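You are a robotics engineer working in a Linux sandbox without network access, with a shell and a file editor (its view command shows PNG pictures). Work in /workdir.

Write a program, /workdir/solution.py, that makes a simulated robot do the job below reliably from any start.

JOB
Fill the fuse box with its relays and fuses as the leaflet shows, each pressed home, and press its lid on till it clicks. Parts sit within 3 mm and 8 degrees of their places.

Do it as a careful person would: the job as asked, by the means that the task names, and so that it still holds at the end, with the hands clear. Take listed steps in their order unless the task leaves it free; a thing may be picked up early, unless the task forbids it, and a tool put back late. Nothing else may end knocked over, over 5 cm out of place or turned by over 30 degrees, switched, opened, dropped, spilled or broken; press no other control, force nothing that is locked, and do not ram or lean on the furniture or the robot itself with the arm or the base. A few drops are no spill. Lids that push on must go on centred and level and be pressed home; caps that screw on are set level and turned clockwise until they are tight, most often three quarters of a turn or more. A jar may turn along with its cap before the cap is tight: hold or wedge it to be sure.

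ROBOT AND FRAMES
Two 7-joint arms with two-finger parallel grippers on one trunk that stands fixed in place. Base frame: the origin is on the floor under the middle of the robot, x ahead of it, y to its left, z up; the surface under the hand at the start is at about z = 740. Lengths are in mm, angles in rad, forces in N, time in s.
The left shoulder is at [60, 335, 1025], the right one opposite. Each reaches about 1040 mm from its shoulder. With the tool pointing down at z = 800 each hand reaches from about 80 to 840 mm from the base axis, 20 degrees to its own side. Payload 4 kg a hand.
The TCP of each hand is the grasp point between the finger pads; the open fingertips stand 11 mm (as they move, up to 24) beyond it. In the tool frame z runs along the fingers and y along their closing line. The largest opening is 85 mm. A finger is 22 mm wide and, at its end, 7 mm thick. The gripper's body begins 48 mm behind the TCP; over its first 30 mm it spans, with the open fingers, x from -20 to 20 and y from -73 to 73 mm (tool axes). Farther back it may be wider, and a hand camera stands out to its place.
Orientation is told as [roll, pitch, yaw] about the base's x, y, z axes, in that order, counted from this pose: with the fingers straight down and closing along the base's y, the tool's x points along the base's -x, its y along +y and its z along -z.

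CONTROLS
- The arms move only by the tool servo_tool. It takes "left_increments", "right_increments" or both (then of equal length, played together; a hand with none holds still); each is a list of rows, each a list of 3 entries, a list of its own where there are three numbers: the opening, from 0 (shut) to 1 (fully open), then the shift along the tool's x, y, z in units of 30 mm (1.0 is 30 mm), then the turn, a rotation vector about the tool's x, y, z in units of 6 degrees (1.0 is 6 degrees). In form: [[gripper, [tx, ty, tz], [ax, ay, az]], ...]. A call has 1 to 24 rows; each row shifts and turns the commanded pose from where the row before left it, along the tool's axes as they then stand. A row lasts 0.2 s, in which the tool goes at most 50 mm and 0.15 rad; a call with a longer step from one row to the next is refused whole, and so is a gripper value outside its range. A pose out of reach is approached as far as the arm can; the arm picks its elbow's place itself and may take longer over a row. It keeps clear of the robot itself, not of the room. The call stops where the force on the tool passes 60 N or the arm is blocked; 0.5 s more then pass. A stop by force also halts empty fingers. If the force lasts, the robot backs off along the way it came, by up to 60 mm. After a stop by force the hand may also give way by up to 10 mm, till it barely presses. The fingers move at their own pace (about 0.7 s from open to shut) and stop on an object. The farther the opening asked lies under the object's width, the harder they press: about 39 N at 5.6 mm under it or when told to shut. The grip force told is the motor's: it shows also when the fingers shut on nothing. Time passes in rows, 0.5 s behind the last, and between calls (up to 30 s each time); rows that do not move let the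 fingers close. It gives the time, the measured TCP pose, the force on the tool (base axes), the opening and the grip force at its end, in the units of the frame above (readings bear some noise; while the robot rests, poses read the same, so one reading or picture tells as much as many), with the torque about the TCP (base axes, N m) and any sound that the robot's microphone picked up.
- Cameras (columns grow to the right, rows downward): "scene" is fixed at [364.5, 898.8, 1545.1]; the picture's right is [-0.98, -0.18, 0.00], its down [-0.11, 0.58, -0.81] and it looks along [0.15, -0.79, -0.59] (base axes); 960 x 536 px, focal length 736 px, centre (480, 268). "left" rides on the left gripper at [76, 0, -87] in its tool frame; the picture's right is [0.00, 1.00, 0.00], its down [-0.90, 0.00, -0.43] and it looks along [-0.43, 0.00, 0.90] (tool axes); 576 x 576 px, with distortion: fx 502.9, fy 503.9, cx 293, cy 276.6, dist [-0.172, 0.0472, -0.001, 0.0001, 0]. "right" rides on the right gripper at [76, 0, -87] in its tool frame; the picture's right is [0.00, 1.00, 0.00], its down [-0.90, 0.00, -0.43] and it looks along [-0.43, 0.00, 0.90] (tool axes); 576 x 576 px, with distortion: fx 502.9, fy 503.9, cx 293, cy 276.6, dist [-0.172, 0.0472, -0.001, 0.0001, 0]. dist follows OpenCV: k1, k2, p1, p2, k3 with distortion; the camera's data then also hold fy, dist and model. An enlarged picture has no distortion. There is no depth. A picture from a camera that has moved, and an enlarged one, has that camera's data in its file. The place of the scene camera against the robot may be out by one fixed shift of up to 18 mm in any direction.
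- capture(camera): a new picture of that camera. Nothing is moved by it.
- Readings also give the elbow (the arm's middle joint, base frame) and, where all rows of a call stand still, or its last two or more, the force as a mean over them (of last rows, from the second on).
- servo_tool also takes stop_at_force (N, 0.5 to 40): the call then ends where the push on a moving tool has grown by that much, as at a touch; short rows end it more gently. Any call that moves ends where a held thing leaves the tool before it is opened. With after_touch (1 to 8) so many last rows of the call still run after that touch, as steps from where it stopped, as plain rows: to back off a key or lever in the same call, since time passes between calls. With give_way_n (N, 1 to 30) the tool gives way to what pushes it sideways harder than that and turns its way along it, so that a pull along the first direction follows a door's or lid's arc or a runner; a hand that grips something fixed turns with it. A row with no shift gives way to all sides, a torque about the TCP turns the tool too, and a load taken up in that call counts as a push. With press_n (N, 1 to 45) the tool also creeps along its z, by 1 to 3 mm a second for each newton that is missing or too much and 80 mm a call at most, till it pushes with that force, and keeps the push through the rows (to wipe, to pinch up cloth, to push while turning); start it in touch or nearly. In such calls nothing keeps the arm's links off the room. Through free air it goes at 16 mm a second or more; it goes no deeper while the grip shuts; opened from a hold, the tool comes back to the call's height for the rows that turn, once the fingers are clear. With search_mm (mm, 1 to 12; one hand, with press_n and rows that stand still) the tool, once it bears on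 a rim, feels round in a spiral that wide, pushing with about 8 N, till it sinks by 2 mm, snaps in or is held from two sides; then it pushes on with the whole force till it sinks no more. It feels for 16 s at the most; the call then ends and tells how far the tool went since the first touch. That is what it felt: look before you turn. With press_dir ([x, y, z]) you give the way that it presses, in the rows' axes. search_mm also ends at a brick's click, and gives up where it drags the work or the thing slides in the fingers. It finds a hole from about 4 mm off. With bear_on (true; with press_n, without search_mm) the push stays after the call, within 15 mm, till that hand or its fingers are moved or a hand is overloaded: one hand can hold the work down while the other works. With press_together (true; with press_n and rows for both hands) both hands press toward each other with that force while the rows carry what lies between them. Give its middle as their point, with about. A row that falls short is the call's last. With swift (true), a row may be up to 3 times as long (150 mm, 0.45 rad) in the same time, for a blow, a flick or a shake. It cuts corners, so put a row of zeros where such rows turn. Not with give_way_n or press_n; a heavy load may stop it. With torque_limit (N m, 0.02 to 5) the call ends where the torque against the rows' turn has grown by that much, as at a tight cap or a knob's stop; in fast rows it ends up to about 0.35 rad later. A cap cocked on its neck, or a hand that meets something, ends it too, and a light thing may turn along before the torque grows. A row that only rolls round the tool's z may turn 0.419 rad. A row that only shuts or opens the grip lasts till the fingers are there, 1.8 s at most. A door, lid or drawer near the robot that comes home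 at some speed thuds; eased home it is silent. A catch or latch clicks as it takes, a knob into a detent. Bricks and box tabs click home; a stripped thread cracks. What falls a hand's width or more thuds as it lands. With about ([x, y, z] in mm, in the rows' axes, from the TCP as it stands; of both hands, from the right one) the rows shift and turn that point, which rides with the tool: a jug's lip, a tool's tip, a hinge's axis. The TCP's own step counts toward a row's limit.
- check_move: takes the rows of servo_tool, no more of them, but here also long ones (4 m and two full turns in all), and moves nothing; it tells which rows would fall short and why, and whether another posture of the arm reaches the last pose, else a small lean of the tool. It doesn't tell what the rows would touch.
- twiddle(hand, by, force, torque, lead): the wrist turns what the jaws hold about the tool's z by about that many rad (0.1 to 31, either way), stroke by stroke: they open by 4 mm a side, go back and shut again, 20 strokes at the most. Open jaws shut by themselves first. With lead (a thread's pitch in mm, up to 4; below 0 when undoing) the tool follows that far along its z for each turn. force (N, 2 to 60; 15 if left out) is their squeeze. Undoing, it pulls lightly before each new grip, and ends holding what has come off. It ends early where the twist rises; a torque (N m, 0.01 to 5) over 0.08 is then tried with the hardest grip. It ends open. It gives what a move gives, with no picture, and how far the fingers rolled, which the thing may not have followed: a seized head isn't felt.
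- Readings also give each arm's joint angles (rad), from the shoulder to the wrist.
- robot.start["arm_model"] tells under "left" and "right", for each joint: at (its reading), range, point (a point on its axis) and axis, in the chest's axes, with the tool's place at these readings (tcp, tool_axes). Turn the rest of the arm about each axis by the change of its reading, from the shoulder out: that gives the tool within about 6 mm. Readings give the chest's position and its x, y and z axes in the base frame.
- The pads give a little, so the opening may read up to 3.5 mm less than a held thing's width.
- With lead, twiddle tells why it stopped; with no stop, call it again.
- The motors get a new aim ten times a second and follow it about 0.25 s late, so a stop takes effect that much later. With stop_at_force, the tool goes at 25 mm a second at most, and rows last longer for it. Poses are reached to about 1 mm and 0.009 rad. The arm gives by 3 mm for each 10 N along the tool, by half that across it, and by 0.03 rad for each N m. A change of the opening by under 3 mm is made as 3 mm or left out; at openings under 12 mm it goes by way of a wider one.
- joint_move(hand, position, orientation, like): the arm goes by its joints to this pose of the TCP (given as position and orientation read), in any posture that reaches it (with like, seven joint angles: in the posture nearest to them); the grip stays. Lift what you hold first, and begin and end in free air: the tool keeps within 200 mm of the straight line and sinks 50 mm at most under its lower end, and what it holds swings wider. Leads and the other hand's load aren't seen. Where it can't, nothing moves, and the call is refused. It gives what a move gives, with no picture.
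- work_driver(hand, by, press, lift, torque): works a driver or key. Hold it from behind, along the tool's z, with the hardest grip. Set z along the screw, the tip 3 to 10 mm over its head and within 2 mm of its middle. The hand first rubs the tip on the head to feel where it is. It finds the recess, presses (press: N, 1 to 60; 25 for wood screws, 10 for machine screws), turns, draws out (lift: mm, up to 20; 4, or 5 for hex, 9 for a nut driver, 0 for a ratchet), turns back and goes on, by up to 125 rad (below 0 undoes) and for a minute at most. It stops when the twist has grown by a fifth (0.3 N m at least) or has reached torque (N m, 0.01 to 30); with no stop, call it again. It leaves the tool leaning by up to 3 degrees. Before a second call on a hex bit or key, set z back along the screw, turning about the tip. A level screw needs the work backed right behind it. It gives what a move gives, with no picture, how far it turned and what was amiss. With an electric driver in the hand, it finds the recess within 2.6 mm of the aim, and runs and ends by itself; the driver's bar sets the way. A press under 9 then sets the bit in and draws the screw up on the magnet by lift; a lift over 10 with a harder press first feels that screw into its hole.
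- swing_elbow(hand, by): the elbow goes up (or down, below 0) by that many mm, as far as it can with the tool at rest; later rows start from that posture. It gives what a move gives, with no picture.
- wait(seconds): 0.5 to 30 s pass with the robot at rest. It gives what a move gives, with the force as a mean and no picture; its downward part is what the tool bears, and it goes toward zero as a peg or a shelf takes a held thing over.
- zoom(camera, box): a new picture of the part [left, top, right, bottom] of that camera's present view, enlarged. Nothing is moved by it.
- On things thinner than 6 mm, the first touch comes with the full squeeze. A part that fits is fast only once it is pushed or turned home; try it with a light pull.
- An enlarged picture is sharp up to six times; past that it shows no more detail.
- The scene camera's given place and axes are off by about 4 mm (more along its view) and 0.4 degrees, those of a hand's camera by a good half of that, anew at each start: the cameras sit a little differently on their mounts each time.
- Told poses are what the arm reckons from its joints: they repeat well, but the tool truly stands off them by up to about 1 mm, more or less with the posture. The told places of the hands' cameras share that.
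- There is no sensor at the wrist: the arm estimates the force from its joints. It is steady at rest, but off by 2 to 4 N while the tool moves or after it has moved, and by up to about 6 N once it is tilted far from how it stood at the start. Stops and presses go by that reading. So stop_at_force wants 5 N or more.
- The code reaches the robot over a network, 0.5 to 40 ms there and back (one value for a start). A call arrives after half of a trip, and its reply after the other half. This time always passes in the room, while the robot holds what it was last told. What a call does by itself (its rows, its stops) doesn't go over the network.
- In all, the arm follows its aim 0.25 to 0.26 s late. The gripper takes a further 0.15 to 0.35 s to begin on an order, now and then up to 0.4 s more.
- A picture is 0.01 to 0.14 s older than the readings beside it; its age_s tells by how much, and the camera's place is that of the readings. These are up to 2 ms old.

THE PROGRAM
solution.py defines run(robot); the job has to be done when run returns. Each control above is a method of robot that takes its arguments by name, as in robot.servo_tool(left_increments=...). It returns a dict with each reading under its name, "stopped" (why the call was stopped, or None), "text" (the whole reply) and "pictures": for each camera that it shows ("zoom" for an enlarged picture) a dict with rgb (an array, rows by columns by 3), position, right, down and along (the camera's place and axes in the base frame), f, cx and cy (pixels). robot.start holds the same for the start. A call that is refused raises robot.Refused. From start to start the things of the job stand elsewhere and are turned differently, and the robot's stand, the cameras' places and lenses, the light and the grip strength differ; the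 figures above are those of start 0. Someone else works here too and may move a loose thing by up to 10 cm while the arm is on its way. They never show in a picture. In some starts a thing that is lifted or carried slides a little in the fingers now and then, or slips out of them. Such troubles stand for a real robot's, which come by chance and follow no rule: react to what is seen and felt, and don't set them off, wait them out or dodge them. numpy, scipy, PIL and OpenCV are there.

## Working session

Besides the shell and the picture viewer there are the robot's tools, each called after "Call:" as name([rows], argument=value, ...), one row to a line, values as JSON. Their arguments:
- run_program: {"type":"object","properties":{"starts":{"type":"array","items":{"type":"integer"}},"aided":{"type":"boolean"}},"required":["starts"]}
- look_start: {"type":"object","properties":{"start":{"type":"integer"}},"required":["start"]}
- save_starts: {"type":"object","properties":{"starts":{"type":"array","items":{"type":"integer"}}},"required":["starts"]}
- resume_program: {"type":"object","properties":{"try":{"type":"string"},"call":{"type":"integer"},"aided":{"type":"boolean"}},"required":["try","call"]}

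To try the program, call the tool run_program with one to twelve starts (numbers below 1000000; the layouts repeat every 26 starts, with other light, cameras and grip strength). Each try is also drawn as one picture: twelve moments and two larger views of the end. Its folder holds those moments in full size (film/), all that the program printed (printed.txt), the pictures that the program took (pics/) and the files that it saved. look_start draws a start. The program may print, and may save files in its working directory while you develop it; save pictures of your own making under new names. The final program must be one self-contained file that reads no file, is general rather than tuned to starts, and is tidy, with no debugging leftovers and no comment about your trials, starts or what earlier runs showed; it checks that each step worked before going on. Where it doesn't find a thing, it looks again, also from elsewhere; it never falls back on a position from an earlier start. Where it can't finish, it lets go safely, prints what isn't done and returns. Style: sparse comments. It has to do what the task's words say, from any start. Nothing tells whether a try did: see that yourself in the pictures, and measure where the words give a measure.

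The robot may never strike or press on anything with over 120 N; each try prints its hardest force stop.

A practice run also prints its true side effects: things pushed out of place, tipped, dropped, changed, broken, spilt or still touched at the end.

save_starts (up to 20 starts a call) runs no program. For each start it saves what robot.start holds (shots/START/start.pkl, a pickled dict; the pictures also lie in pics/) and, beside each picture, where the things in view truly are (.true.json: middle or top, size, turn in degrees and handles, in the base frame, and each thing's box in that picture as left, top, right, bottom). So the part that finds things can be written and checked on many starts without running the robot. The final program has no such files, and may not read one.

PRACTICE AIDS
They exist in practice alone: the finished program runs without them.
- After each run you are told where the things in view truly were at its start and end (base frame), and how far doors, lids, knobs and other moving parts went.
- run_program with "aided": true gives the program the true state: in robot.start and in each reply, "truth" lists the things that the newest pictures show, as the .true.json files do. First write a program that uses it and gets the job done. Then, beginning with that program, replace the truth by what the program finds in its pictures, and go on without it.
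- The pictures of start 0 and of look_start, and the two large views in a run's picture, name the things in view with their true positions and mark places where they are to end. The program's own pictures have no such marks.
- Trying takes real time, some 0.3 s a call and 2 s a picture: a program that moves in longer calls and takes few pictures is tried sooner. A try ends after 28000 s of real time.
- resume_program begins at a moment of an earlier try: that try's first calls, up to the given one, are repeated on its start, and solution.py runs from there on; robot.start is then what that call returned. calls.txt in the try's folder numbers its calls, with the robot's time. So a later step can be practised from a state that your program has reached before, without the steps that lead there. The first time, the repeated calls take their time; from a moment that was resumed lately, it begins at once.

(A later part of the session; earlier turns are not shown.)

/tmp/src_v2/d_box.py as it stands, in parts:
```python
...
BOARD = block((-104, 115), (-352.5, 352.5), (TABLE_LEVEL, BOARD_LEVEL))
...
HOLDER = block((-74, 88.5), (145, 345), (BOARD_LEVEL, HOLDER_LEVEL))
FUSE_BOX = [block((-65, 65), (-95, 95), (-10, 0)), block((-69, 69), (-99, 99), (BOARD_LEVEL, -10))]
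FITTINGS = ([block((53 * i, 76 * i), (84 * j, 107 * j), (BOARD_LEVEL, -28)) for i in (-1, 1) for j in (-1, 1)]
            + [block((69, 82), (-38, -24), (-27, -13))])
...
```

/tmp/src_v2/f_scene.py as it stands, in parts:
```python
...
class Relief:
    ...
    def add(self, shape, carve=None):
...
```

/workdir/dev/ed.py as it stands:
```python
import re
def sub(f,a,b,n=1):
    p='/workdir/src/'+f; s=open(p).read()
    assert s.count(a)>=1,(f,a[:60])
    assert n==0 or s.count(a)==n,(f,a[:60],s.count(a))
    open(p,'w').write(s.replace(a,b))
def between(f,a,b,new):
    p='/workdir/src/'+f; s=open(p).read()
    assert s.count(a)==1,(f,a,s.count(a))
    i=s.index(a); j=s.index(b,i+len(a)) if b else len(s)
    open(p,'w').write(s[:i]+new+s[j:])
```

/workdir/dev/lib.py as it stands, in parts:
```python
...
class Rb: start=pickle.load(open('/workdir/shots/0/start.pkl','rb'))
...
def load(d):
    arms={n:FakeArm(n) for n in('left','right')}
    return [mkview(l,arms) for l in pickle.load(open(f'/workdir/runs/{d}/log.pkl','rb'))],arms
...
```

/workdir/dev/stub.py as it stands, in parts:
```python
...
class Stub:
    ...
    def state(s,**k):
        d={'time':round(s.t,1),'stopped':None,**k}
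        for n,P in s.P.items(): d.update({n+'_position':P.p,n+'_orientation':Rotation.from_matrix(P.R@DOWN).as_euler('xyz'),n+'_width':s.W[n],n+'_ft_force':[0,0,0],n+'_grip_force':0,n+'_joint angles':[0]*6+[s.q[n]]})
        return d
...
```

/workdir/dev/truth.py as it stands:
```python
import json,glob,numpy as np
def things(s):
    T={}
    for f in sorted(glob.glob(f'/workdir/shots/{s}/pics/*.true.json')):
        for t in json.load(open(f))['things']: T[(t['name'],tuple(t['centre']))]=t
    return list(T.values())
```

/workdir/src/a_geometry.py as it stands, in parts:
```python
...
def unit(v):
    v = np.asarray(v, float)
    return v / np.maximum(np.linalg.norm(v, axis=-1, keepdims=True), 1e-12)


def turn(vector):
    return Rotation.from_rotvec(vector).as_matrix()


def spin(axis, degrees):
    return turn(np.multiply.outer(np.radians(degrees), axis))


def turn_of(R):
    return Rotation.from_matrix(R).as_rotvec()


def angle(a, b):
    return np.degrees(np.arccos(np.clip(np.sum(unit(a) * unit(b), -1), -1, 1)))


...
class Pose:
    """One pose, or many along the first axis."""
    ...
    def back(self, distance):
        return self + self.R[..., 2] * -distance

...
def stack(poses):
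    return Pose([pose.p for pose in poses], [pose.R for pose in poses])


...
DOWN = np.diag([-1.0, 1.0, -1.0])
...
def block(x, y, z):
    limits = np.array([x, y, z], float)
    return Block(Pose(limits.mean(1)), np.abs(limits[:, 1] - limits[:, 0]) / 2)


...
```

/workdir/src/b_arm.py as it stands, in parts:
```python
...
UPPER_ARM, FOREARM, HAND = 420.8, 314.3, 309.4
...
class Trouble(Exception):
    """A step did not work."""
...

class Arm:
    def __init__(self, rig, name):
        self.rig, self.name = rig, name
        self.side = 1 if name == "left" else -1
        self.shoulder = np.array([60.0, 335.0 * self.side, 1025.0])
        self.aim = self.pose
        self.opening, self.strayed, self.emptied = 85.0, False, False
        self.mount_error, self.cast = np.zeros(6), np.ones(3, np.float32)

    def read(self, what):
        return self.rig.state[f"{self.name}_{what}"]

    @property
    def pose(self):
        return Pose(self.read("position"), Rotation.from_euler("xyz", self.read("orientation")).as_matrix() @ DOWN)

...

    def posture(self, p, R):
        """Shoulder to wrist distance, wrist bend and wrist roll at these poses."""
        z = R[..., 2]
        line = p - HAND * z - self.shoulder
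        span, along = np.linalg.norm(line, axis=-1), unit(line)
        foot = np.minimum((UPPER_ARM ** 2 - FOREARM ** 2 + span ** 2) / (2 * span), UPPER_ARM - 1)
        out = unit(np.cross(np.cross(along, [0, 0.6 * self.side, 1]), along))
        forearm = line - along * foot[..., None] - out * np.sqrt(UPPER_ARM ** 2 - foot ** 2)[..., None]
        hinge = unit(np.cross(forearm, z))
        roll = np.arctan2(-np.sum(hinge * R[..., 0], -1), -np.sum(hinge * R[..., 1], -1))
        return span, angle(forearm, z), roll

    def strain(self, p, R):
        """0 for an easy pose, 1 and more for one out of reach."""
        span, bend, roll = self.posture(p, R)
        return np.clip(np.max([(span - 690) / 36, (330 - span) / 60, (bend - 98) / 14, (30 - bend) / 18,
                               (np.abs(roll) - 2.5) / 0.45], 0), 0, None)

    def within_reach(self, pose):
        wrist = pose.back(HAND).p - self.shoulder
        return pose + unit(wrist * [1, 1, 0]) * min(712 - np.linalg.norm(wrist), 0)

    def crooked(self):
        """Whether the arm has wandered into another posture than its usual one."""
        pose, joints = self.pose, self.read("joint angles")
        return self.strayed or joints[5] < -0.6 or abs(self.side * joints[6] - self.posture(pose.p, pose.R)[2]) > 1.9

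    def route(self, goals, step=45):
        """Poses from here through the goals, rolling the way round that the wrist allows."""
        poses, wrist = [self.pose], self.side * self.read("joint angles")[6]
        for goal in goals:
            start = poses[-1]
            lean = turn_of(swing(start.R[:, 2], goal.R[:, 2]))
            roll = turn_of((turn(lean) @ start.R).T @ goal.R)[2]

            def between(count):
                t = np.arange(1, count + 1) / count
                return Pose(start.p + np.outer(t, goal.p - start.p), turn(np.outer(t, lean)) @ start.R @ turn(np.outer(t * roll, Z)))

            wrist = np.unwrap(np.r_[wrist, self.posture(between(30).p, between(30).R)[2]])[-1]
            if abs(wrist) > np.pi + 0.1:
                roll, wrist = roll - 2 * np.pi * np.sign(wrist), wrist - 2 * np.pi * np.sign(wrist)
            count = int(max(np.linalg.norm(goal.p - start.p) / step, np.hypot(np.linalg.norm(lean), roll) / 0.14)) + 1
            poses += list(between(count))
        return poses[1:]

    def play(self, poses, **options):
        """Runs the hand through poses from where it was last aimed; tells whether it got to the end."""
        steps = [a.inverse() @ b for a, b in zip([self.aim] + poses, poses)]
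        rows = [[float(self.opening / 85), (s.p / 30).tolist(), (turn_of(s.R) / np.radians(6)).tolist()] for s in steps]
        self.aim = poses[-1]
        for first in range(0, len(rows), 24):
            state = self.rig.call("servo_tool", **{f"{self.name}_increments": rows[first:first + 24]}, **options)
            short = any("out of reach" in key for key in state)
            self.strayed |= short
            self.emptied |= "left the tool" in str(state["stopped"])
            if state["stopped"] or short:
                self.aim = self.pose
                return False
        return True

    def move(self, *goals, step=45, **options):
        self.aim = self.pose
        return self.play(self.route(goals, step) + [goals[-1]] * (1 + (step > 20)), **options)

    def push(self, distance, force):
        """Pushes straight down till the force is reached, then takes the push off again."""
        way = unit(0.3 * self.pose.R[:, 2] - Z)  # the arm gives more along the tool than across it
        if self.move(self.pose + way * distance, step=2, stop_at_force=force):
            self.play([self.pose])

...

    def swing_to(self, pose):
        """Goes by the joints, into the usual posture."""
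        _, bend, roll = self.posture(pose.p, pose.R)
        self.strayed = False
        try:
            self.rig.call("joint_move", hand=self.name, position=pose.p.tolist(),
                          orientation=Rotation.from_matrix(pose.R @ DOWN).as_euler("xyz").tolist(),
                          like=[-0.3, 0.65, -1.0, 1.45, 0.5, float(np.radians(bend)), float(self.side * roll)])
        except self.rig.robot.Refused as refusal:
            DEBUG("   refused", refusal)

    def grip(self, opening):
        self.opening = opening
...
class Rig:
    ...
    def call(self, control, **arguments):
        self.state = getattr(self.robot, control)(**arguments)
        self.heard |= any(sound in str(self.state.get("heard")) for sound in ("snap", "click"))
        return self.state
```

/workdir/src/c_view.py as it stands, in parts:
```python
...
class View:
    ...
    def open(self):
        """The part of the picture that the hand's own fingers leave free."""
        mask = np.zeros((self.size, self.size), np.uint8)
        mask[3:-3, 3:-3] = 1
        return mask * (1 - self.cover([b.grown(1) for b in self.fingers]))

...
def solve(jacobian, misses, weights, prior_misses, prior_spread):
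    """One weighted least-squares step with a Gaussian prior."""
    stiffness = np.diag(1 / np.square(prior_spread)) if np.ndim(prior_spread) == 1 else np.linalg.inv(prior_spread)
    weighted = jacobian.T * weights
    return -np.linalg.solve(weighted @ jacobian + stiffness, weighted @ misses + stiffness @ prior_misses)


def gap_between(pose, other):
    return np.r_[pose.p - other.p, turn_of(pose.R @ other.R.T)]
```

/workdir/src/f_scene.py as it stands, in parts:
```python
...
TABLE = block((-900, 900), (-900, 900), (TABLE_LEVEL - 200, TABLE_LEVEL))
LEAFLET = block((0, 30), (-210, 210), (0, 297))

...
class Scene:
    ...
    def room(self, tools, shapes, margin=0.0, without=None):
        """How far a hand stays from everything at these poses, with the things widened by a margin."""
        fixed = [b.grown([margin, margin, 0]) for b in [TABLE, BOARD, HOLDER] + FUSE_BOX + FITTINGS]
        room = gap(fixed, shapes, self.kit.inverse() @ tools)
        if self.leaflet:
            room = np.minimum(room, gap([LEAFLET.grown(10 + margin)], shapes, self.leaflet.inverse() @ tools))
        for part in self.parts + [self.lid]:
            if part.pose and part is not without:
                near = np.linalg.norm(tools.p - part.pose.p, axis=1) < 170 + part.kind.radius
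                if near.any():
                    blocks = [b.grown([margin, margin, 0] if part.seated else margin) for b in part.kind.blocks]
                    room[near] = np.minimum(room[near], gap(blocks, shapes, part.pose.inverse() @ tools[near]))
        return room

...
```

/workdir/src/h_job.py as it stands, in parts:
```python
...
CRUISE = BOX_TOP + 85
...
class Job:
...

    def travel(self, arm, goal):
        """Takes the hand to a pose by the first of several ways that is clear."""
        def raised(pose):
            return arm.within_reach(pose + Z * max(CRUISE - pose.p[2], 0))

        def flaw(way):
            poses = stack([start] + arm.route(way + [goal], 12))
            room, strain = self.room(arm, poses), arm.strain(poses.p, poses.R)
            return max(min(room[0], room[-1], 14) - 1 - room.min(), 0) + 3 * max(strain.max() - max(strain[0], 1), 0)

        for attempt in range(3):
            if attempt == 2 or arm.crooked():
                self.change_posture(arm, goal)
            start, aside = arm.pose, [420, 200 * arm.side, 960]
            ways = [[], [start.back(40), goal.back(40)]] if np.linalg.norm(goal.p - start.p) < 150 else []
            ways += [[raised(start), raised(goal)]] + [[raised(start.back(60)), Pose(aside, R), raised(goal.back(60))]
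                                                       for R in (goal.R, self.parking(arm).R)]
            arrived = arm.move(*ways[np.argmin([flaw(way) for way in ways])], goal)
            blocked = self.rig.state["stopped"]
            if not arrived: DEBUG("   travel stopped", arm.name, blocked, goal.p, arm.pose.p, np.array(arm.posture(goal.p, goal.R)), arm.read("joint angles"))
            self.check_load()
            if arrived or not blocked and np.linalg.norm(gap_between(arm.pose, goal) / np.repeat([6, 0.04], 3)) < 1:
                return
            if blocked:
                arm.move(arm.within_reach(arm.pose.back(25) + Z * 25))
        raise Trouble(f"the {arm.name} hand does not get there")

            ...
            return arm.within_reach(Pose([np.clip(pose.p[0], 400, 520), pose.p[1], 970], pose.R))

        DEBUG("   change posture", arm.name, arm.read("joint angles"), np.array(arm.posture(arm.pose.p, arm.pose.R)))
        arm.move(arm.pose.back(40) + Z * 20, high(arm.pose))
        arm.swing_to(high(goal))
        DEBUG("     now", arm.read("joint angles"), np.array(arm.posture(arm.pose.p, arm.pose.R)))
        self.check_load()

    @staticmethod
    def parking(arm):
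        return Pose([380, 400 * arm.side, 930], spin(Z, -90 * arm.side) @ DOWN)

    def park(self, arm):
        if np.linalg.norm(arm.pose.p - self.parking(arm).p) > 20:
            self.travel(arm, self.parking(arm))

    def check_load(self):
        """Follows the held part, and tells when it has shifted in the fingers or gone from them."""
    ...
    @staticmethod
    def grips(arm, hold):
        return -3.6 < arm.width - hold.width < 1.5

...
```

```bash
cd /workdir; cat > dev/k1.py <<'E'
exec(open('/workdir/dev/lib.py').read())
def pose(st,n): return Pose(st[n+'_position'],Rotation.from_euler('xyz',st[n+'_orientation']).as_matrix()@DOWN)
M=Rb.start['arm_model']
def fk(n,q):
    m=M[n]; ax=unit(m['axis']); pt=np.array(m['point']); T=Pose([0,0,1024.7]); A=[];P=[]
    Rs=turn(ax*(np.array(q)-m['at'])[:,None])
    for a,p,R in zip(ax,pt,Rs):
        A.append(T.R@a);P.append(T(p)); T=T@Pose(p-R@p,R)
    tool=T@Pose(m['tcp'],Rotation.from_matrix(np.array(m['tool_axes']).T).as_matrix())
    A,P=np.array(A),np.array(P)
    return tool,np.r_[np.cross(A,tool.p-P).T/1000,A.T],P
def swivel(n,q):
    side=1 if n=='left' else -1
    _,_,P=fk(n,q); sh=np.array([60,335*side,1025]); al=unit(P[5]-sh); e=P[3]-sh; up=unit(Z-al*al[2]); out=np.cross(al,up)*-side
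    return np.degrees(np.arctan2(e@out,e@up))
def sim(n,q,rows,W=np.ones(7),sub=2):
    q=np.array(q,float); T=fk(n,q)[0]
    for g,t,r in rows:
        T0=T
        for s in range(1,sub+1):
            T=T0@Pose(np.array(t)*30*s/sub,turn(np.array(r)*np.radians(6)*s/sub))
            for _ in range(2):
                F,J,_=fk(n,q); e=gap_between(T,F)/[1000,1000,1000,1,1,1]
                q+=W*(J.T@np.linalg.solve((J*W)@J.T+1e-6*np.eye(6),e))
    return q
def data(run):
    C=pickle.load(open(f'runs/{run}/calls.pkl','rb'))
    for a,b in zip(C,C[1:]):
        for n in('left','right'):
            rows=b['k'].get(n+'_increments',[])
            if len(rows)>=8 and not b['st']['stopped'] and len(b['k'])==1: yield n,a['st'][n+'_joint angles'],rows,b['st'][n+'_joint angles'],b['st']
if __name__=='__main__':
    for n,q,rows,q2,st in list(data(sys.argv[1]))[:70]:
        s=sim(n,q,rows,sub=1)
        print(n[0],st['time'],len(rows),'sw',round(swivel(n,q)),'->',round(swivel(n,q2)),'pred',round(swivel(n,s)),np.degrees(q2).round(),np.degrees(s-q2).round())
E
python dev/k1.py 023_start7
```

```text
l 11.0 24 sw -6 -> 24 pred 8 [-38.  29. -45.  85.  21.  74. 171.] [ 18.  -5.  29.   1. -14.  -3.  13.]
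r 30.0 10 sw 10 -> 15 pred 14 [ 15.  50. -17.  65.  15.  67. 148.] [ 1. -0.  1. -0. -1.  0.  0.]
r 32.5 10 sw 15 -> 9 pred 9 [  5.  19. -21.  91.   8.  70. 153.] [-1.  0. -1.  0.  0. -0. -0.]
r 36.6 10 sw 12 -> 8 pred 9 [-18.  35. -12.  69.  -7.  78. 147.] [-0.  0. -1.  0.  1. -0. -1.]
r 39.4 11 sw 8 -> -2 pred -2 [25. 47.  5. 70. -3. 63. 69.] [-0. -0. -0.  0. -0. -0.  0.]
r 43.1 16 sw -2 -> -15 pred -16 [ 30.  28.  30.  80. -14.  60.   1.] [ 0.  0.  1. -1.  0.  1. -0.]
r 45.7 10 sw -15 -> -21 pred -21 [ 47.  43.  30.  57. -13.  71. -24.] [ 0. -0.  0.  0. -0. -0.  0.]
r 49.1 14 sw -21 -> -31 pred -31 [ 35.  49.  40.  47. -36.  90. -97.] [ 0.  0.  0.  0. -0. -0.  0.]
r 52.8 8 sw -24 -> -26 pred -27 [ 37.  47.  36.  76. -41.  67. -83.] [ 0.  0.  1.  0. -1.  0.  1.]
r 56.0 13 sw -26 -> -15 pred -15 [ 31.  16.  54. 119. -17.  53. -57.] [ 0. -1. -1.  0.  1. -0. -2.]
l 61.3 24 sw 10 -> 44 pred 42 [-38.  35. -84. 104.  38.  74.  37.] [-0. -2.  2.  1. -2. -2.  2.]
l 64.6 14 sw 44 -> 68 pred 69 [-21.  51. -98.  94.  53.  93. 104.] [ 0.  0. -1. -0.  0.  1. -0.]
l 68.7 9 sw 71 -> 71 pred 71 [ -2.  63. -87.  94.  84.  75. 116.] [-0.  0.  0.  0. -0. -0.  0.]
l 74.1 24 sw 71 -> 55 pred 55 [-16.  50. -73.  76.  58.  76. -23.] [-0. -0. -0.  0.  0.  0. -0.]
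l 81.1 15 sw 52 -> 39 pred 39 [  -9.   49.  -48.   54.   29.   84. -128.] [-0.  0. -0. -0.  1.  0. -0.]
l 83.2 8 sw 39 -> 29 pred 29 [ -21.   30.  -56.   91.   22.   67. -137.] [ 0. -0.  1. -0. -0.  0.  0.]
l 85.6 9 sw 29 -> 41 pred 42 [   8.   53.  -49.   56.   29.   76. -136.] [-0.  0. -1.  0.  1.  0. -0.]
l 91.0 24 sw 41 -> 85 pred 84 [-13.  76. -92.  72.  61.  72.  42.] [-0. -0.  0. -0. -1. -0.  0.]
l 93.3 9 sw 85 -> 97 pred 96 [ -17.   85. -100.   75.   68.   73.   97.] [ 0. -0.  0.  0.  0. -0.  0.]
l 126.6 24 sw 97 -> 42 pred 42 [-49.  39. -72. 108.  33.  60. -61.] [-0.  0. -1.  0.  0.  1. -1.]
l 129.3 11 sw 42 -> 20 pred 20 [ -58.   21.  -58.  116.   22.   54. -101.] [ 0. -0.  1.  0. -0. -0.  0.]
r 134.7 24 sw -15 -> 34 pred 51 [-26.  49. -47. 123.  -4. -29.  39.] [ -8.  10. -16.  -0. -21.  -4.  29.]
r 141.6 24 sw 37 -> 106 pred 106 [ -34.  102. -100.  117.  -41.  -65.  -63.] [-0.  0. -0.  0. -0.  0.  0.]
r 158.4 11 sw 32 -> 43 pred 43 [  2.  66. -47.  55.  47.  58.  -8.] [ 0. -0.  0.  0. -0. -0. -0.]
r 173.1 22 sw 44 -> 34 pred 35 [ -12.   49.  -45.  107.  -13.   33. -105.] [-1.  0. -1.  0.  1. -0. -1.]
l 177.0 17 sw 20 -> 77 pred 77 [-42.  82. -78. 115.  34.  29. -44.] [-0.  0.  0.  0. -1. -0.  1.]
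l 179.2 8 sw 77 -> 41 pred 41 [-20.  37. -73. 107.  29.  46. -69.] [ 1.  0.  0. -0.  0.  0. -0.]
r 193.3 12 sw 33 -> 10 pred 11 [-42.  14. -35. 117.  11.  52. -89.] [-1.  0. -2. -0.  1.  1. -1.]
l 196.0 10 sw 59 -> 47 pred 47 [ 20.  68. -48.  35.  44.  88. -46.] [-0. -0.  0.  1. -0. -0. -0.]
l 212.3 16 sw 45 -> 13 pred 13 [-48.  16. -43. 117.  14.  52. -92.] [ 1. -0.  1. -0. -0.  0.  0.]
r 218.4 24 sw 10 -> 38 pred 39 [ -1.  43. -57.  99.  67.  51.   4.] [-0.  0. -1.  0.  0.  0. -0.]
r 222.9 20 sw 38 -> 48 pred 49 [ 31.  67. -52.  55.  89.  60. 132.] [-0.  1. -1. -1.  1.  1.  1.]
r 228.3 24 sw 48 -> 56 pred 54 [ 16.  71. -59.  55.  68.  45. -28.] [ 0. -1.  1. -0. -1. -0.  1.]
r 233.6 24 sw 56 -> 54 pred 54 [  12.   78.  -54.   35.   23.   52. -154.] [-0. -0. -0.  1. -0. -1.  0.]
r 250.0 24 sw 52 -> 102 pred 101 [-37. 102. -95. 111.  68.  40.  -5.] [-0. -1.  1. -0. -1. -1.  1.]
l 257.8 24 sw 13 -> 71 pred 71 [-17.  66. -84.  95.  44.  62.  19.] [-0.  0. -0.  1.  0. -0. -1.]
l 261.1 8 sw 71 -> 97 pred 96 [-49. 100. -90. 115.  50.  39.  38.] [-0. -1.  1.  0. -1. -1.  0.]
l 302.7 24 sw 91 -> 36 pred 36 [-18.  53. -46. 111. -25.  29. -89.] [-0.  0. -0. -0.  1.  0. -1.]
r 309.3 24 sw 11 -> 88 pred 88 [-47.  94. -83. 116.  43.  31.  44.] [-0.  0. -0.  0.  1.  0. -2.]
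r 312.6 8 sw 88 -> 61 pred 61 [-16.  60. -77.  94.  37.  60.  25.] [-0. -0.  0. -0. -1. -0.  0.]
l 325.4 12 sw 33 -> 8 pred 8 [-37.  14. -29. 116.   8.  52. -87.] [ 0. -0.  0.  0. -0. -0.  0.]
r 329.6 18 sw 71 -> 57 pred 57 [  4.  66. -63.  53.  54.  85.  40.] [ 0.  0. -0. -0.  0.  0.  0.]
r 352.1 24 sw 54 -> 9 pred 9 [-39.  14. -32. 117.   9.  52. -87.] [-1.  0. -1. -0.  1.  0. -1.]
l 359.5 24 sw 8 -> 38 pred 40 [ 10.  54. -47.  74.  64.  79.  26.] [-1.  1. -1.  0.  1.  1. -1.]
l 362.2 11 sw 38 -> 45 pred 44 [ 28.  74. -45.  39.  77.  88.  97.] [ 0. -0.  0.  0. -0. -0.  0.]
l 364.4 8 sw 45 -> 67 pred 67 [ -2.  74. -70.  45.  56.  75. 123.] [-0.  0.  0. -0. -0.  0. -0.]
l 378.7 16 sw 52 -> 59 pred 59 [-24.  65. -70. 107.  31.  37.  36.] [ 0. -0.  0.  0. -0. -1.  0.]
r 382.7 13 sw 9 -> 32 pred 31 [ -16.   45.  -47.  105.  -13.   40. -106.] [ 0. -1.  2.  0. -3.  0.  3.]
l 400.1 24 sw 62 -> 6 pred 7 [-33.  13. -23. 117.   6.  51. -84.] [-1.  0. -1. -0.  1.  1. -1.]
r 406.5 24 sw 32 -> 52 pred 52 [-30.  43. -83. 103.  42.  74.  11.] [-1.  0. -0.  0. -0. -0. -0.]
r 409.4 12 sw 52 -> 61 pred 62 [ -2.  67. -67.  58.  58.  85.  41.] [ 0.  0. -1. -0.  1.  1. -0.]
r 431.6 24 sw 62 -> 14 pred 14 [-49.  17. -45. 116.  15.  52. -93.] [-1. -0. -1.  0.  0.  0. -1.]
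l 438.8 24 sw 6 -> 40 pred 41 [ -4.  58. -47.  63.  54.  85.  49.] [-0.  0. -1.  0.  1.  0. -1.]
l 441.3 10 sw 40 -> 46 pred 46 [  7.  73. -47.  37.  65.  93. 102.] [-0.  0. -1. -0.  0.  0.  0.]
l 443.5 8 sw 46 -> 67 pred 66 [-24.  75. -70.  46.  45.  80. 120.] [ 0. -0.  1.  0. -0. -0.  0.]
l 457.4 13 sw 55 -> 59 pred 59 [-28.  67. -68. 111.  24.  29.  47.] [ 0. -0. -0.  0.  0. -0. -0.]
r 461.1 12 sw 14 -> 41 pred 41 [ -28.   50.  -56.  108.  -12.   38. -102.] [-0.  0. -0.  0.  0.  0. -0.]
r 463.3 8 sw 41 -> 24 pred 24 [  17.   42.  -33.   70.    9.   82. -137.] [ 0. -0. -0.  0.  0. -0. -0.]
r 466.2 8 sw 24 -> 41 pred 40 [ -24.   52.  -54.  110.  -11.   32. -105.] [ 0. -0.  1.  0. -1. -0.  1.]
l 479.0 24 sw 61 -> 5 pred 5 [-27.  12. -17. 117.   4.  51. -82.] [-1.  0. -2. -0.  1.  0. -1.]
r 485.5 24 sw 42 -> 59 pred 59 [-31.  48. -89. 104.  46.  76.  -0.] [-0.  0. -0.  0.  0. -0. -0.]
r 488.6 13 sw 59 -> 68 pred 69 [ -9.  69. -76.  62.  65.  88.  40.] [ 0.  0. -0. -0.  0.  1.  0.]
r 507.6 24 sw 68 -> 21 pred 22 [ -59.   21.  -59.  116.   23.   55. -102.] [-0.  0. -1.  0.  0. -0. -0.]
l 514.3 19 sw 5 -> -58 pred -63 [ 84.  68.  67. 110.  35. -23. -96.] [ 2.  3.  4.  0.  5. -2. -8.]
l 517.7 10 sw -58 -> 18 pred 28 [ 24.  63. -19.  48.  27.  58. -35.] [ -3.   2. -10.  -1.  10.   3.  -4.]
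l 532.3 19 sw 17 -> 23 pred 23 [ -6.  45. -32. 109. -32.  35. -86.] [ 0. -0. -0. -0. -0.  0. -0.]
r 537.0 18 sw 21 -> 77 pred 77 [-19.  81. -80.  78.  26.  75. -43.] [-0. -0.  0.  0. -0. -0.  0.]
r 539.2 8 sw 77 -> 46 pred 46 [-21.  40. -77. 107.  35.  48. -75.] [ 0.  0. -0. -0.  0.  0. -0.]
l 552.9 12 sw 20 -> 3 pred 3 [-23.  12. -12. 117.   3.  51. -81.] [-1. -0. -1.  0.  0.  0. -0.]
r 558.3 24 sw 65 -> 81 pred 82 [  5.  75. -87.  60.  74.  94. 107.] [-0. -0. -0.  0.  0.  0. -0.]
```

```bash
cd /workdir; cp solution.py /tmp/sol_023.py; cp -r src /tmp/src_v3; cat src/a_geometry.py src/b_arm.py > solution.py; cat >> solution.py <<'E'
def DEBUG(*a): print(*a)
def sw(arm):
    P=arm.pose; al=unit(P.p-HAND*P.R[:,2]-arm.shoulder); e=np.array(arm.read('elbow'))-arm.shoulder; up=unit(Z-al*al[2]); out=np.cross(al,up)*-arm.side
    return round(float(np.degrees(np.arctan2(e@out,e@up))))
def run(robot):
    np.set_printoptions(precision=1,suppress=True,linewidth=200)
    rig=Rig(robot); a=rig.left
    def show(t): print(t,rig.state['time'],'sw',sw(a),a.read('elbow'),a.pose.p,np.degrees(a.read('joint angles')).round(),rig.state['stopped'],{k:v for k,v in rig.state.items() if not k.startswith(('left_','right_','chest','time','stopped','text','pictures'))})
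    def swing(by):
        try: rig.call('swing_elbow',hand='left',by=by); show(f'swing {by}')
        except robot.Refused as r: print('refused',by,r)
    a.move(Pose([520,200,950],spin(Z,-90)@DOWN)); show('a')
    for by in (-30,-60,-100,150,100,-10,-40,40,10,-40): swing(by)
    a.move(Pose([520,200,950],spin(Z,-170)@DOWN)); show('b')
    for by in (-30,100,-30,-100,200,-60): swing(by)
    print(robot.check_move(left_increments=[[1,[1,0,0],[0,0,0]]])['text'])
E
python - <<'E'
import json
for s in range(26):
    for c in ('scene',):
        t=json.load(open(f'/workdir/shots/{s}/pics/000_{c}.true.json'))
        t=t if isinstance(t,list) else t.get('things',t)
        print(s,[(x['name'],x.get('middle') or x.get('top')) for x in t if any(w in x['name'] for w in('fuse box','shirt','table','wall','bench')) and 'lid' not in x['name']])
E
```

```text
0 []
1 []
2 []
3 []
4 []
5 []
6 []
7 []
8 []
9 []
10 []
11 []
12 []
13 []
14 []
15 []
16 []
17 []
18 []
19 []
20 []
21 []
22 []
23 []
24 []
25 []
```

Call:
run_program(starts=[7])

```text
start 7: the program ran to its end; ended at 36 s after 19 calls; force stops 0; side effects: none; picture: runs/024_start7/film.png
truly, at the start (base frame, mm): black cube relay middle [712.0, 50.0, 762.0], turned 14.0 degrees; green cube relay middle [722.0, 171.0, 760.0], turned 0.0 degrees; black cube relay middle [748.0, -69.0, 754.0], turned 34.0 degrees; grey cube relay middle [718.0, 248.0, 762.0], turned -18.0 degrees; blue slim relay middle [707.0, -20.0, 756.0], turned 5.0 degrees; brown slim relay middle [730.0, 95.0, 748.0], turned 100.0 degrees; large orange fuse middle [495.0, 108.0, 754.0], turned -93.0 degrees; large red fuse middle [473.0, 218.0, 746.0], turned 53.0 degrees; large green fuse middle [635.0, 280.0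, 747.0], turned -136.0 degrees; small red fuse middle [503.0, 242.0, 751.0], turned -99.0 degrees; small blue fuse middle [550.0, 281.0, 743.0], turned 167.0 degrees; small yellow fuse middle [479.0, -43.0, 743.0], turned -99.0 degrees; small white fuse middle [474.0, 137.0, 743.0], turned -43.0 degrees; small red fuse middle [468.0, -25.0, 743.0], turned 93.0 degrees; small purple fuse middle [590.0, 279.0, 743.0], turned -74.0 degrees; small blue fuse middle [506.0, 294.0, 743.0], turned 59.0 degrees
truly, at the end (base frame, mm): black cube relay middle [712.0, 50.0, 762.0], turned 14.0 degrees; green cube relay middle [722.0, 171.0, 760.0], turned 0.0 degrees; black cube relay middle [748.0, -69.0, 754.0], turned 34.0 degrees; grey cube relay middle [718.0, 248.0, 762.0], turned -18.0 degrees; blue slim relay middle [707.0, -20.0, 756.0], turned 5.0 degrees; brown slim relay middle [730.0, 95.0, 748.0], turned 100.0 degrees; large orange fuse middle [495.0, 108.0, 754.0], turned -93.0 degrees; large red fuse middle [473.0, 218.0, 746.0], turned 53.0 degrees; large green fuse middle [635.0, 280.0, 747.0], turned -136.0 degrees; small red fuse middle [503.0, 242.0, 751.0], turned -99.0 degrees; small blue fuse middle [550.0, 281.0, 743.0], turned 167.0 degrees; small yellow fuse middle [479.0, -43.0, 743.0], turned -99.0 degrees; small white fuse middle [474.0, 137.0, 743.0], turned -43.0 degrees; small red fuse middle [468.0, -25.0, 743.0], turned 93.0 degrees; small purple fuse middle [590.0, 279.0, 743.0], turned -74.0 degrees; small blue fuse middle [506.0, 294.0, 743.0], turned 59.0 degrees
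a 3.4 sw -16 [234.0, 212.0, 1389.0] [519.8 199.7 949.7] [ 36.  30.  31.  89. -16.  66. -92.] None {"left joints allow a turn about the tool's z of": [5.76, -2.094]}
swing -30 5.0 sw -33 [228.8, 142.9, 1361.6] [519.8 199.9 949.5] [ 50.  36.  57.  90. -31.  72. -78.] None {}
swing -60 6.5 sw -55 [237.1, 68.9, 1303.0] [519.9 199.7 949.7] [ 58.  48.  80.  90. -47.  83. -65.] None {}
swing -100 8.0 sw -80 [267.9, 16.9, 1214.0] [520.  200.  949.7] [ 58.  63. 100.  90. -62.  99. -54.] None {}
swing 150 10.2 sw -34 [229.0, 141.1, 1361.0] [520.  200.1 949.9] [ 50.  36.  58.  90. -32.  72. -78.] None {}
swing 100 12.5 sw -4 [243.9, 260.9, 1397.0] [519.9 199.8 950.1] [  22.   28.   10.   89.   -5.   64. -102.] None {'left hand out of reach, approached as far as the arm can': 'row 1'}
swing -10 13.9 sw -14 [235.8, 220.0, 1391.0] [519.6 199.8 949.7] [ 34.  29.  28.  89. -14.  66. -93.] None {}
swing -40 15.7 sw -36 [229.0, 134.0, 1357.0] [519.7 199.9 949.7] [ 51.  37.  60.  90. -33.  73. -77.] None {}
swing 40 17.5 sw -15 [235.0, 216.1, 1389.9] [519.9 199.8 950. ] [ 35.  29.  30.  89. -15.  66. -92.] None {}
swing 10 18.8 sw -6 [242.1, 253.0, 1395.9] [519.9 199.9 950.1] [  25.   28.   13.   89.   -7.   65. -100.] None {}
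swing -40 21.1 sw -36 [229.1, 132.0, 1356.0] [519.7 199.8 949.6] [ 51.  37.  60.  90. -33.  73. -76.] None {}
b 24.0 sw -21 [230.0, 193.8, 1385.0] [519.7 200.2 949.7] [ 40.  31.  39.  90. -20.  67.  -7.] None {"left joints allow a turn about the tool's z of": [4.363, -3.491]}
swing -30 25.5 sw -36 [228.1, 132.0, 1356.1] [519.7 200.2 949.5] [ 52.  37.  61.  90. -34.  72.   5.] None {}
swing 100 27.4 sw -15 [234.0, 218.2, 1391.0] [519.8 200.5 949.6] [ 34.  29.  29.  89. -15.  65. -12.] None {'left hand out of reach, approached as far as the arm can': 'row 1'}
swing -30 29.1 sw -34 [227.9, 142.0, 1362.1] [519.7 200.5 949.3] [ 50.  36.  57.  90. -32.  71.   3.] None {}
swing -100 30.9 sw -66 [246.9, 41.9, 1268.4] [519.8 200.3 949.2] [ 59.  54.  89.  90. -54.  89.  21.] None {}
swing 200 33.6 sw -15 [234.1, 219.1, 1391.0] [519.8 200.6 949.5] [ 34.  29.  29.  89. -15.  65. -12.] None {'left hand out of reach, approached as far as the arm can': 'row 1'}
swing -60 35.8 sw -45 [230.0, 99.9, 1333.1] [519.9 200.3 949.5] [ 55.  42.  71.  90. -41.  77.  11.] None {}
every row is in reach
```

```bash
cd /workdir; grep -H calibration runs/023_*/debug.txt runs/021_*/debug.txt | cut -c1-90; python - <<'E'
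import json,glob
for s in range(26):
    out={}
    for f in glob.glob(f'/workdir/shots/{s}/pics/*.true.json'):
        t=json.load(open(f))
        t=t if isinstance(t,list) else t.get('things',t)
        for x in t:
            if not any(w in x['name'] for w in('fuse','relay')): out[x['name']]=x.get('middle') or x.get('top')
    print(s,out)
E
cat dev/truth.py | head -30
```

```text
runs/023_start0/debug.txt:calibration [ 598.72 -189.84  783.92] [ 0.   -0.01  0.31] [('l',
runs/023_start1/debug.txt:calibration [649.54 -90.56 783.99] [0.02 0.   2.77] [('l', array
runs/023_start13/debug.txt:calibration [ 649.34 -140.48  783.92] [-0.03 -0.    2.71] [('l'
runs/023_start15/debug.txt:calibration [598.81 -90.09 783.9 ] [-0.05  0.01  0.96] [('l', a
runs/023_start19/debug.txt:calibration [ 598.81 -139.9   784.01] [-0.01 -0.    0.61] [('l'
runs/023_start21/debug.txt:calibration [649.51 -89.67 784.24] [-0.01 -0.    3.48] [('l', a
runs/023_start22/debug.txt:calibration [ 649.07 -140.26  784.05] [-0.   -0.01 -1.1 ] [('l'
runs/023_start25/debug.txt:calibration [ 599.1  -189.58  783.98] [-0.02 -0.02 -4.46] [('l'
runs/023_start4/debug.txt:calibration [ 598.91 -189.92  783.91] [-0.04 -0.    0.94] [('l',
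runs/023_start7/debug.txt:calibration [599.03 -90.11 784.24] [ 0.02 -0.01  0.53] [('l', ar
runs/023_start8/debug.txt:calibration [647.87 -88.7  784.05] [-0.05  0.01 -3.03] [('l', ar
runs/023_start9/debug.txt:calibration [599.   -89.46 784.26] [-0.05  0.   -0.47] [('l', ar
runs/021_start0/debug.txt:calibration [ 598.58 -189.83  784.17] [ 0.02 -0.01  0.22] [('l',
runs/021_start10/debug.txt:calibration [649.05 -89.93 784.04] [ 0.01 -0.    2.05] [('l', a
runs/021_start11/debug.txt:calibration [598.96 -90.18 784.19] [-0.06 -0.   -3.36] [('l', a
runs/021_start12/debug.txt:calibration [ 598.5  -140.18  784.18] [ 0.04 -0.01 -0.19] [('l'
runs/021_start13/debug.txt:calibration [ 649.39 -140.55  783.92] [-0.02 -0.01  1.78] [('l'
runs/021_start14/debug.txt:calibration [ 599.35 -239.66  783.98] [-0.01 -0.    1.15] [('l'
runs/021_start15/debug.txt:calibration [598.88 -90.09 783.98] [-0.03  0.    1.33] [('l', a
runs/021_start2/debug.txt:calibration [ 599.76 -139.57  784.21] [ 0.08 -0.02  3.12] [('l',
runs/021_start3/debug.txt:calibration [ 598.98 -189.98  784.03] [-0.03 -0.    0.56] [('l',
runs/021_start5/debug.txt:calibration [ 649.8  -190.05  783.83] [ 0.01 -0.    3.42] [('l',
runs/021_start6/debug.txt:calibration [ 649.62 -139.56  784.21] [ 0.03 -0.01  1.23] [('l',
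runs/021_start7/debug.txt:calibration [599.01 -90.04 784.33] [-0.01 -0.    0.47] [('l', ar
0 {}
1 {}
2 {}
3 {}
4 {}
5 {}
6 {}
7 {}
8 {}
9 {}
10 {}
11 {}
12 {}
13 {}
14 {}
15 {}
16 {}
17 {}
18 {}
19 {}
20 {}
21 {}
22 {}
23 {}
24 {}
25 {}
import json,glob,numpy as np
def things(s):
    T={}
    for f in sorted(glob.glob(f'/workdir/shots/{s}/pics/*.true.json')):
        for t in json.load(open(f))['things']: T[(t['name'],tuple(t['centre']))]=t
    return list(T.values())
```

```bash
cd /workdir; cat dev/q1.py | head -50; cat > /tmp/e.py <<'E'
exec(open('/workdir/dev/ed.py').read())
sub('b_arm.py','''class Arm:
    def __init__(self, rig, name):
        self.rig, self.name = rig, name
        self.side = 1 if name == "left" else -1
        self.shoulder = np.array([60.0, 335.0 * self.side, 1025.0])
        self.aim = self.pose
        self.opening, self.strayed, self.emptied = 85.0, False, False
''','''class Linkage:
    """An arm's joints, to rehearse its moves with: left to itself it turns them as little as it can."""

    def __init__(self, model, chest, side):
        self.side, self.at, self.axes = side, np.array(model["at"]), unit(model["axis"])
        self.points, (self.low, self.high) = np.array(model["point"]) + chest, np.array(model["range"]).T
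        self.tool = Pose(np.add(model["tcp"], chest), Rotation.from_matrix(np.transpose(model["tool_axes"])).as_matrix())

    def place(self, joints):
        """For rows of joint angles: the tool's poses, the Jacobians and the joints' places."""
        turns = turn(((joints - self.at).T[..., None] * self.axes[:, None]).reshape(-1, 3)).reshape(7, -1, 3, 3)
        p, R, axes, points = 0, np.eye(3), [], []
        for axis, point, own in zip(self.axes, self.points, turns):
            p, R = p + R @ point, R @ own
            axes.append(R @ axis)
            points.append(p + 0 * axes[-1])
            p = p - R @ point
        tools, axes, points = Pose(p, R) @ self.tool, np.stack(axes, 1), np.stack(points, 1)
        return tools, np.dstack([np.cross(axes, tools.p[:, None] - points) / 1000, axes]), points

    def follow(self, joints, goal):
        tools, jacobians, _ = self.place(joints)
        miss = np.c_[(goal.p - tools.p) / 1000, turn_of(goal.R @ tools.R.transpose(0, 2, 1))]
        step = jacobians @ np.linalg.solve(jacobians.transpose(0, 2, 1) @ jacobians + 1e-4 * np.eye(6), miss[..., None])
        return np.clip(joints + step[..., 0].clip(-0.5, 0.5), self.low, self.high)

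    def elbow(self, joints):
        """The elbow's places, and by how many degrees it is swung outward from its highest."""
        _, shoulder, _, elbow, _, wrist, _ = self.place(joints)[2].transpose(1, 0, 2)
        out = unit(np.cross(Z, wrist - shoulder)) * self.side
        up = np.cross(unit(wrist - shoulder), out) * self.side
        return elbow, np.degrees(np.arctan2(np.sum((elbow - shoulder) * out, 1), np.sum((elbow - shoulder) * up, 1)))

    def unease(self, joints):
        """0 for an easy posture, 1 at a joint's stop, with the wrist straight or with the elbow far out."""
        (elbow, swivel), free = self.elbow(joints), np.minimum(joints - self.low, self.high - joints).min(1)
        return np.max([(0.35 - free) / 0.31, (0.5 - joints[:, 5]) / 0.4, (self.side * elbow[:, 1] - 520) / 110,
                       (swivel - 45) / 60, np.minimum((22 - swivel) / 30, 0.6 - swivel / 150)], 0).clip(0, 2)

    def swings(self, joints):
        """The postures that a swing of the elbow can lead to, and how far it rises for each."""
        tool, (elbow, swivel) = self.place(joints[None])[0][0], self.elbow(joints[None])
        aims = np.array([14, 32, 50] if swivel[0] > 0 else [-10, -30])
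        swung = np.tile(joints, (len(aims), 1))
        for _ in range(9):
            idle, now = np.linalg.svd(self.place(swung)[1])[0][..., -1], self.elbow(swung)[1]
            rate = (self.elbow(swung + 0.01 * idle)[1] - now) / 0.01
            swung = self.follow(swung + idle * np.clip((aims - now) / (rate + 1e-9), -0.3, 0.3)[:, None], tool)
        rises = self.elbow(swung)[0][:, 2] - elbow[0, 2]
        return swung[np.abs(rises) > 12], rises[np.abs(rises) > 12]

    def rehearse(self, joints, poses, swinging=False):
        """The worst unease on the way through the poses, and where and how far the elbow is best swung for that."""
        plans, postures, costs, worst = [{}], np.array([joints]), np.zeros(1), np.zeros(1)
        for k, pose in enumerate(poses):
            best = costs.argmin()
            for posture, rise in zip(*self.swings(postures[best])) if swinging and k % 5 == 0 else ():
                plans.append({**plans[best], k: rise})
                postures, costs, worst = np.vstack([postures, posture]), np.r_[costs, costs[best] + 1], np.r_[worst, worst[best]]
            postures = self.follow(self.follow(postures, pose), pose)
            unease = self.unease(postures)
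            costs, worst = costs + unease ** 4 * (1 + 6 * (k == len(poses) - 1)), np.maximum(worst, unease)
        if costs[0] > 1.3 and not swinging:
            return self.rehearse(joints, poses, True)
        return worst[costs.argmin()], plans[costs.argmin()]


class Arm:
    def __init__(self, rig, name):
        self.rig, self.name = rig, name
        self.side = 1 if name == "left" else -1
        self.shoulder = np.array([60.0, 335.0 * self.side, 1025.0])
        self.linkage = Linkage(rig.state["arm_model"][name], rig.state["chest position"], self.side)
        self.aim, self.opening, self.emptied = self.pose, 85.0, False
''')
between('b_arm.py','    def posture(self, p, R):','    def within_reach','''    def posture(self, p, R):
        """With the elbow in its usual place: the span from shoulder to wrist and the wrist's twist, bend and roll."""
        z = R[..., 2]
        line = p - HAND * z - self.shoulder
        span, along = np.linalg.norm(line, axis=-1), unit(line)
        foot = np.minimum((UPPER_ARM ** 2 - FOREARM ** 2 + span ** 2) / (2 * span), UPPER_ARM - 1)
        out = unit(np.cross(np.cross(along, [0, 0.6 * self.side, 1]), along))
        forearm = line - along * foot[..., None] - out * np.sqrt(UPPER_ARM ** 2 - foot ** 2)[..., None]
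        hinge = unit(np.cross(forearm, z))
        roll = np.arctan2(-np.sum(hinge * R[..., 0], -1), -np.sum(hinge * R[..., 1], -1))
        return span, angle(hinge, np.cross(out, along)), angle(forearm, z), roll

    def strain(self, p, R):
        """0 for an easy pose, 1 and more for one out of reach."""
        span, twist, bend, roll = self.posture(p, R)
        return np.clip(np.max([(span - 690) / 36, (340 - span) / 60, (twist - 110) / 50, (bend - 98) / 14, (34 - bend) / 18,
                               (np.abs(roll) - 2.5) / 0.45], 0), 0, None)

''')
between('b_arm.py','    def crooked(self):','    def route','')
sub('b_arm.py','self.posture(between(30).p, between(30).R)[2]','self.posture(between(30).p, between(30).R)[3]')
between('b_arm.py','            short = any(','        return True','''            self.emptied |= "left the tool" in str(state["stopped"])
            if state["stopped"] or any("out of reach" in key for key in state):
                self.aim = self.pose
                return False
''')
sub('b_arm.py','''    def push(self, distance, force):''','''    def glide(self, poses, swings):
        """Runs the hand through poses, swinging the elbow before some of them."""
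        self.aim, cuts = self.pose, sorted({0, *swings})
        for first, last in zip(cuts, cuts[1:] + [None]):
            if first in swings and self.rig.call("swing_elbow", hand=self.name, by=float(swings[first]))["stopped"]:
                return False
            if not self.play((poses + poses[-1:] * 2)[first:last]):
                return False
        return True

    def push(self, distance, force):''')
between('b_arm.py','    def swing_to(self, pose):','    def grip','''    def swing_to(self, pose):
        """Goes by the joints, into the usual posture; tells whether there was a way."""
        _, _, bend, roll = self.posture(pose.p, pose.R)
        try:
            self.rig.call("joint_move", hand=self.name, position=pose.p.tolist(),
                          orientation=Rotation.from_matrix(pose.R @ DOWN).as_euler("xyz").tolist(),
                          like=[-0.5, 0.65, -1.1, 1.45, 0.5, float(np.radians(bend)), float(self.side * roll)])
        except self.rig.robot.Refused:
            return False
        return True

''')
between('h_job.py','    def travel(self, arm, goal):','    @staticmethod\n    def parking','''    def best_way(self, arm, goal):
        """Of several ways to a pose the first that is clear and that the joints allow: its flaw, poses and elbow swings."""
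        def raised(pose):
            return arm.within_reach(pose + Z * max(CRUISE - pose.p[2], 0))

        def closeness(way):
            poses = stack([start] + arm.route(way + [goal], 12))
            room, span = self.room(arm, poses), arm.posture(poses.p, poses.R)[0]
            return max(min(room[0], room[-1], 14) - 1 - room.min(), 0) + max(span.max() - max(span[0], 726), 0) / 12

        start, joints, aside = arm.pose, np.array(arm.read("joint angles")), [450, 200 * arm.side, 960]
        ways = [[], [start.back(40), goal.back(40)]] if np.linalg.norm(goal.p - start.p) < 150 else []
        ways += [[raised(start), raised(goal)]]
        ways += [[raised(start.back(60)), Pose(aside, R), raised(goal.back(60))] for R in (goal.R, self.parking(arm).R, start.R)]
        best, allowed = (np.inf,), np.clip(arm.linkage.unease(joints[None])[0] + 0.1, 1, 1.5)
        for flaw, way in sorted(zip(map(closeness, ways), ways), key=lambda pair: pair[0]):
            if flaw < best[0]:
                poses = arm.route(way + [goal])
                unease, swings = arm.linkage.rehearse(joints, poses)
                best = min(best, (flaw + 5 * (unease > allowed) * unease, poses, swings), key=lambda plan: plan[0])
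        return best

    def travel(self, arm, goal):
        for attempt in range(3):
            flaw, poses, swings = self.best_way(arm, goal)
            if flaw > 5 or attempt == 2:
                DEBUG("   change posture", arm.name, round(flaw, 1), arm.pose.p, goal.p, np.degrees(arm.read("joint angles")).round(), np.array(arm.posture(goal.p, goal.R)))
                self.change_posture(arm, goal)
                flaw, poses, swings = self.best_way(arm, goal)
                DEBUG("     now", round(flaw, 1), arm.pose.p, np.degrees(arm.read("joint angles")).round())
            arrived = arm.glide(poses, swings)
            blocked = self.rig.state["stopped"]
            if not arrived: DEBUG("   travel stopped", arm.name, blocked, goal.p, arm.pose.p, np.array(arm.posture(goal.p, goal.R)), arm.read("joint angles"))
            self.check_load()
            if arrived or not blocked and np.linalg.norm(gap_between(arm.pose, goal) / np.repeat([6, 0.04], 3)) < 1:
                return
            if blocked:
                arm.move(arm.within_reach(arm.pose.back(25) + Z * 25))
        raise Trouble(f"the {arm.name} hand does not get there")

    def change_posture(self, arm, goal):
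        def high(pose):
            return arm.within_reach(Pose([np.clip(pose.p[0], 450, 520), pose.p[1], 970], pose.R))

        arm.move(arm.pose.back(40) + Z * 20, high(arm.pose))
        parking = self.parking(arm)
        any(arm.swing_to(pose) for pose in (high(goal), high(parking), high(Pose(arm.pose.p, parking.R)), parking + Z * 150))
        self.check_load()

''')
sub('f_scene.py','''LEAFLET = block''','''WALLS = [block((-900, 900), (-900, -640), (-200, 900)), block((340, 900), (-900, 900), (-200, 900))]
LEAFLET = block''')
sub('f_scene.py','[TABLE, BOARD, HOLDER] + FUSE_BOX + FITTINGS]','[TABLE, BOARD, HOLDER] + FUSE_BOX + FITTINGS + WALLS]')
E
python /tmp/e.py; python - <<'E'
import pickle
s=pickle.load(open('/workdir/shots/0/start.pkl','rb')); print([k for k in s if not k.startswith(('left','right'))], s['chest position'])
E
```

```text
exec(open('/workdir/dev/cal.py').read())
import time
cv2.setNumThreads(1)
def fastscene(s):
    d=pickle.load(open(f'/tmp/scene{s}.pkl','rb')); up=lambda P:P and Pose(*P)
    sc=Scene(up(d['kit'])); sc.leaflet=up(d['leaflet']); sc.leaflet=sc.leaflet if sc.leaflet.R[2,2]<.99 else sc.leaflet@Pose([0,0,0],spin(Y,30)); sc.lid.pose=up(d['lid'])
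    for p,(P,m) in zip(sc.parts,d['parts']): p.pose=up(P); p.match=m
    return sc,(FakeArm('left'),FakeArm('right'))
def chain(pl,pk):
    arm,hold=pk.arm,pk.hold; out=''
    if pk.rough: return 'rough '+arm.name[0]+f' w{hold.width:.0f}'
    for _ in range(5):
        out+=arm.name[0].upper()
        c=pl.seating_cost(arm,hold[None])[0]; c2,h=pl.next_hold(arm,hold)
        if min(c,c2)>pl.DETOUR: return out+'-down'
        if c<=c2: return out+f' t{angle(hold.tool.R[:,2],-Z):.0f} w{hold.width:.0f}'
        arm,hold=pl.other(arm),h
if __name__=='__main__':
  for s in map(int,sys.argv[1:]):
    sc,arms=fastscene(s); t=time.time(); costs=[]
    for kind in (CUBE,SLIM,LARGE,SMALL,LID):
        todo=[p for p in sc.parts+[sc.lid] if p.kind is kind]
        while todo:
            plans=[]
            for p in todo:
                pl=Planner(sc,arms,p); plans.append((pl.pick(),pl,p))
                if plans[-1][0].cost<3.5: break
            pk,pl,p=min(plans,key=lambda x:x[0].cost); costs.append(pk.cost)
            if pk.cost>3.5 or len(sys.argv)==2:
                print(' ',s,p,(sc.kit.inverse()@p.pose).p.round(),'world',p.pose.p[:2].round(),'tilt',angle(p.pose.R[:,2],Z).round(),'cost',round(pk.cost,1),pk.arm and (chain(pl,pk),'bite',pk.hold.bite.round(1).item(),'sp',pk.spare,'ptilt',angle((p.pose@pk.hold.tool).R[:,2],-Z).round().item()))
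            todo.remove(p); p.pose=sc.seats(p)[0]; p.seated=True
    print(s,'t',round(time.time()-t),np.array(costs).round(1),flush=True)
['stopped', 'text', 'time', 'chest position', 'chest axes', 'pictures', 'arm_model'] [0.1, 0.1, 1024.7]
```

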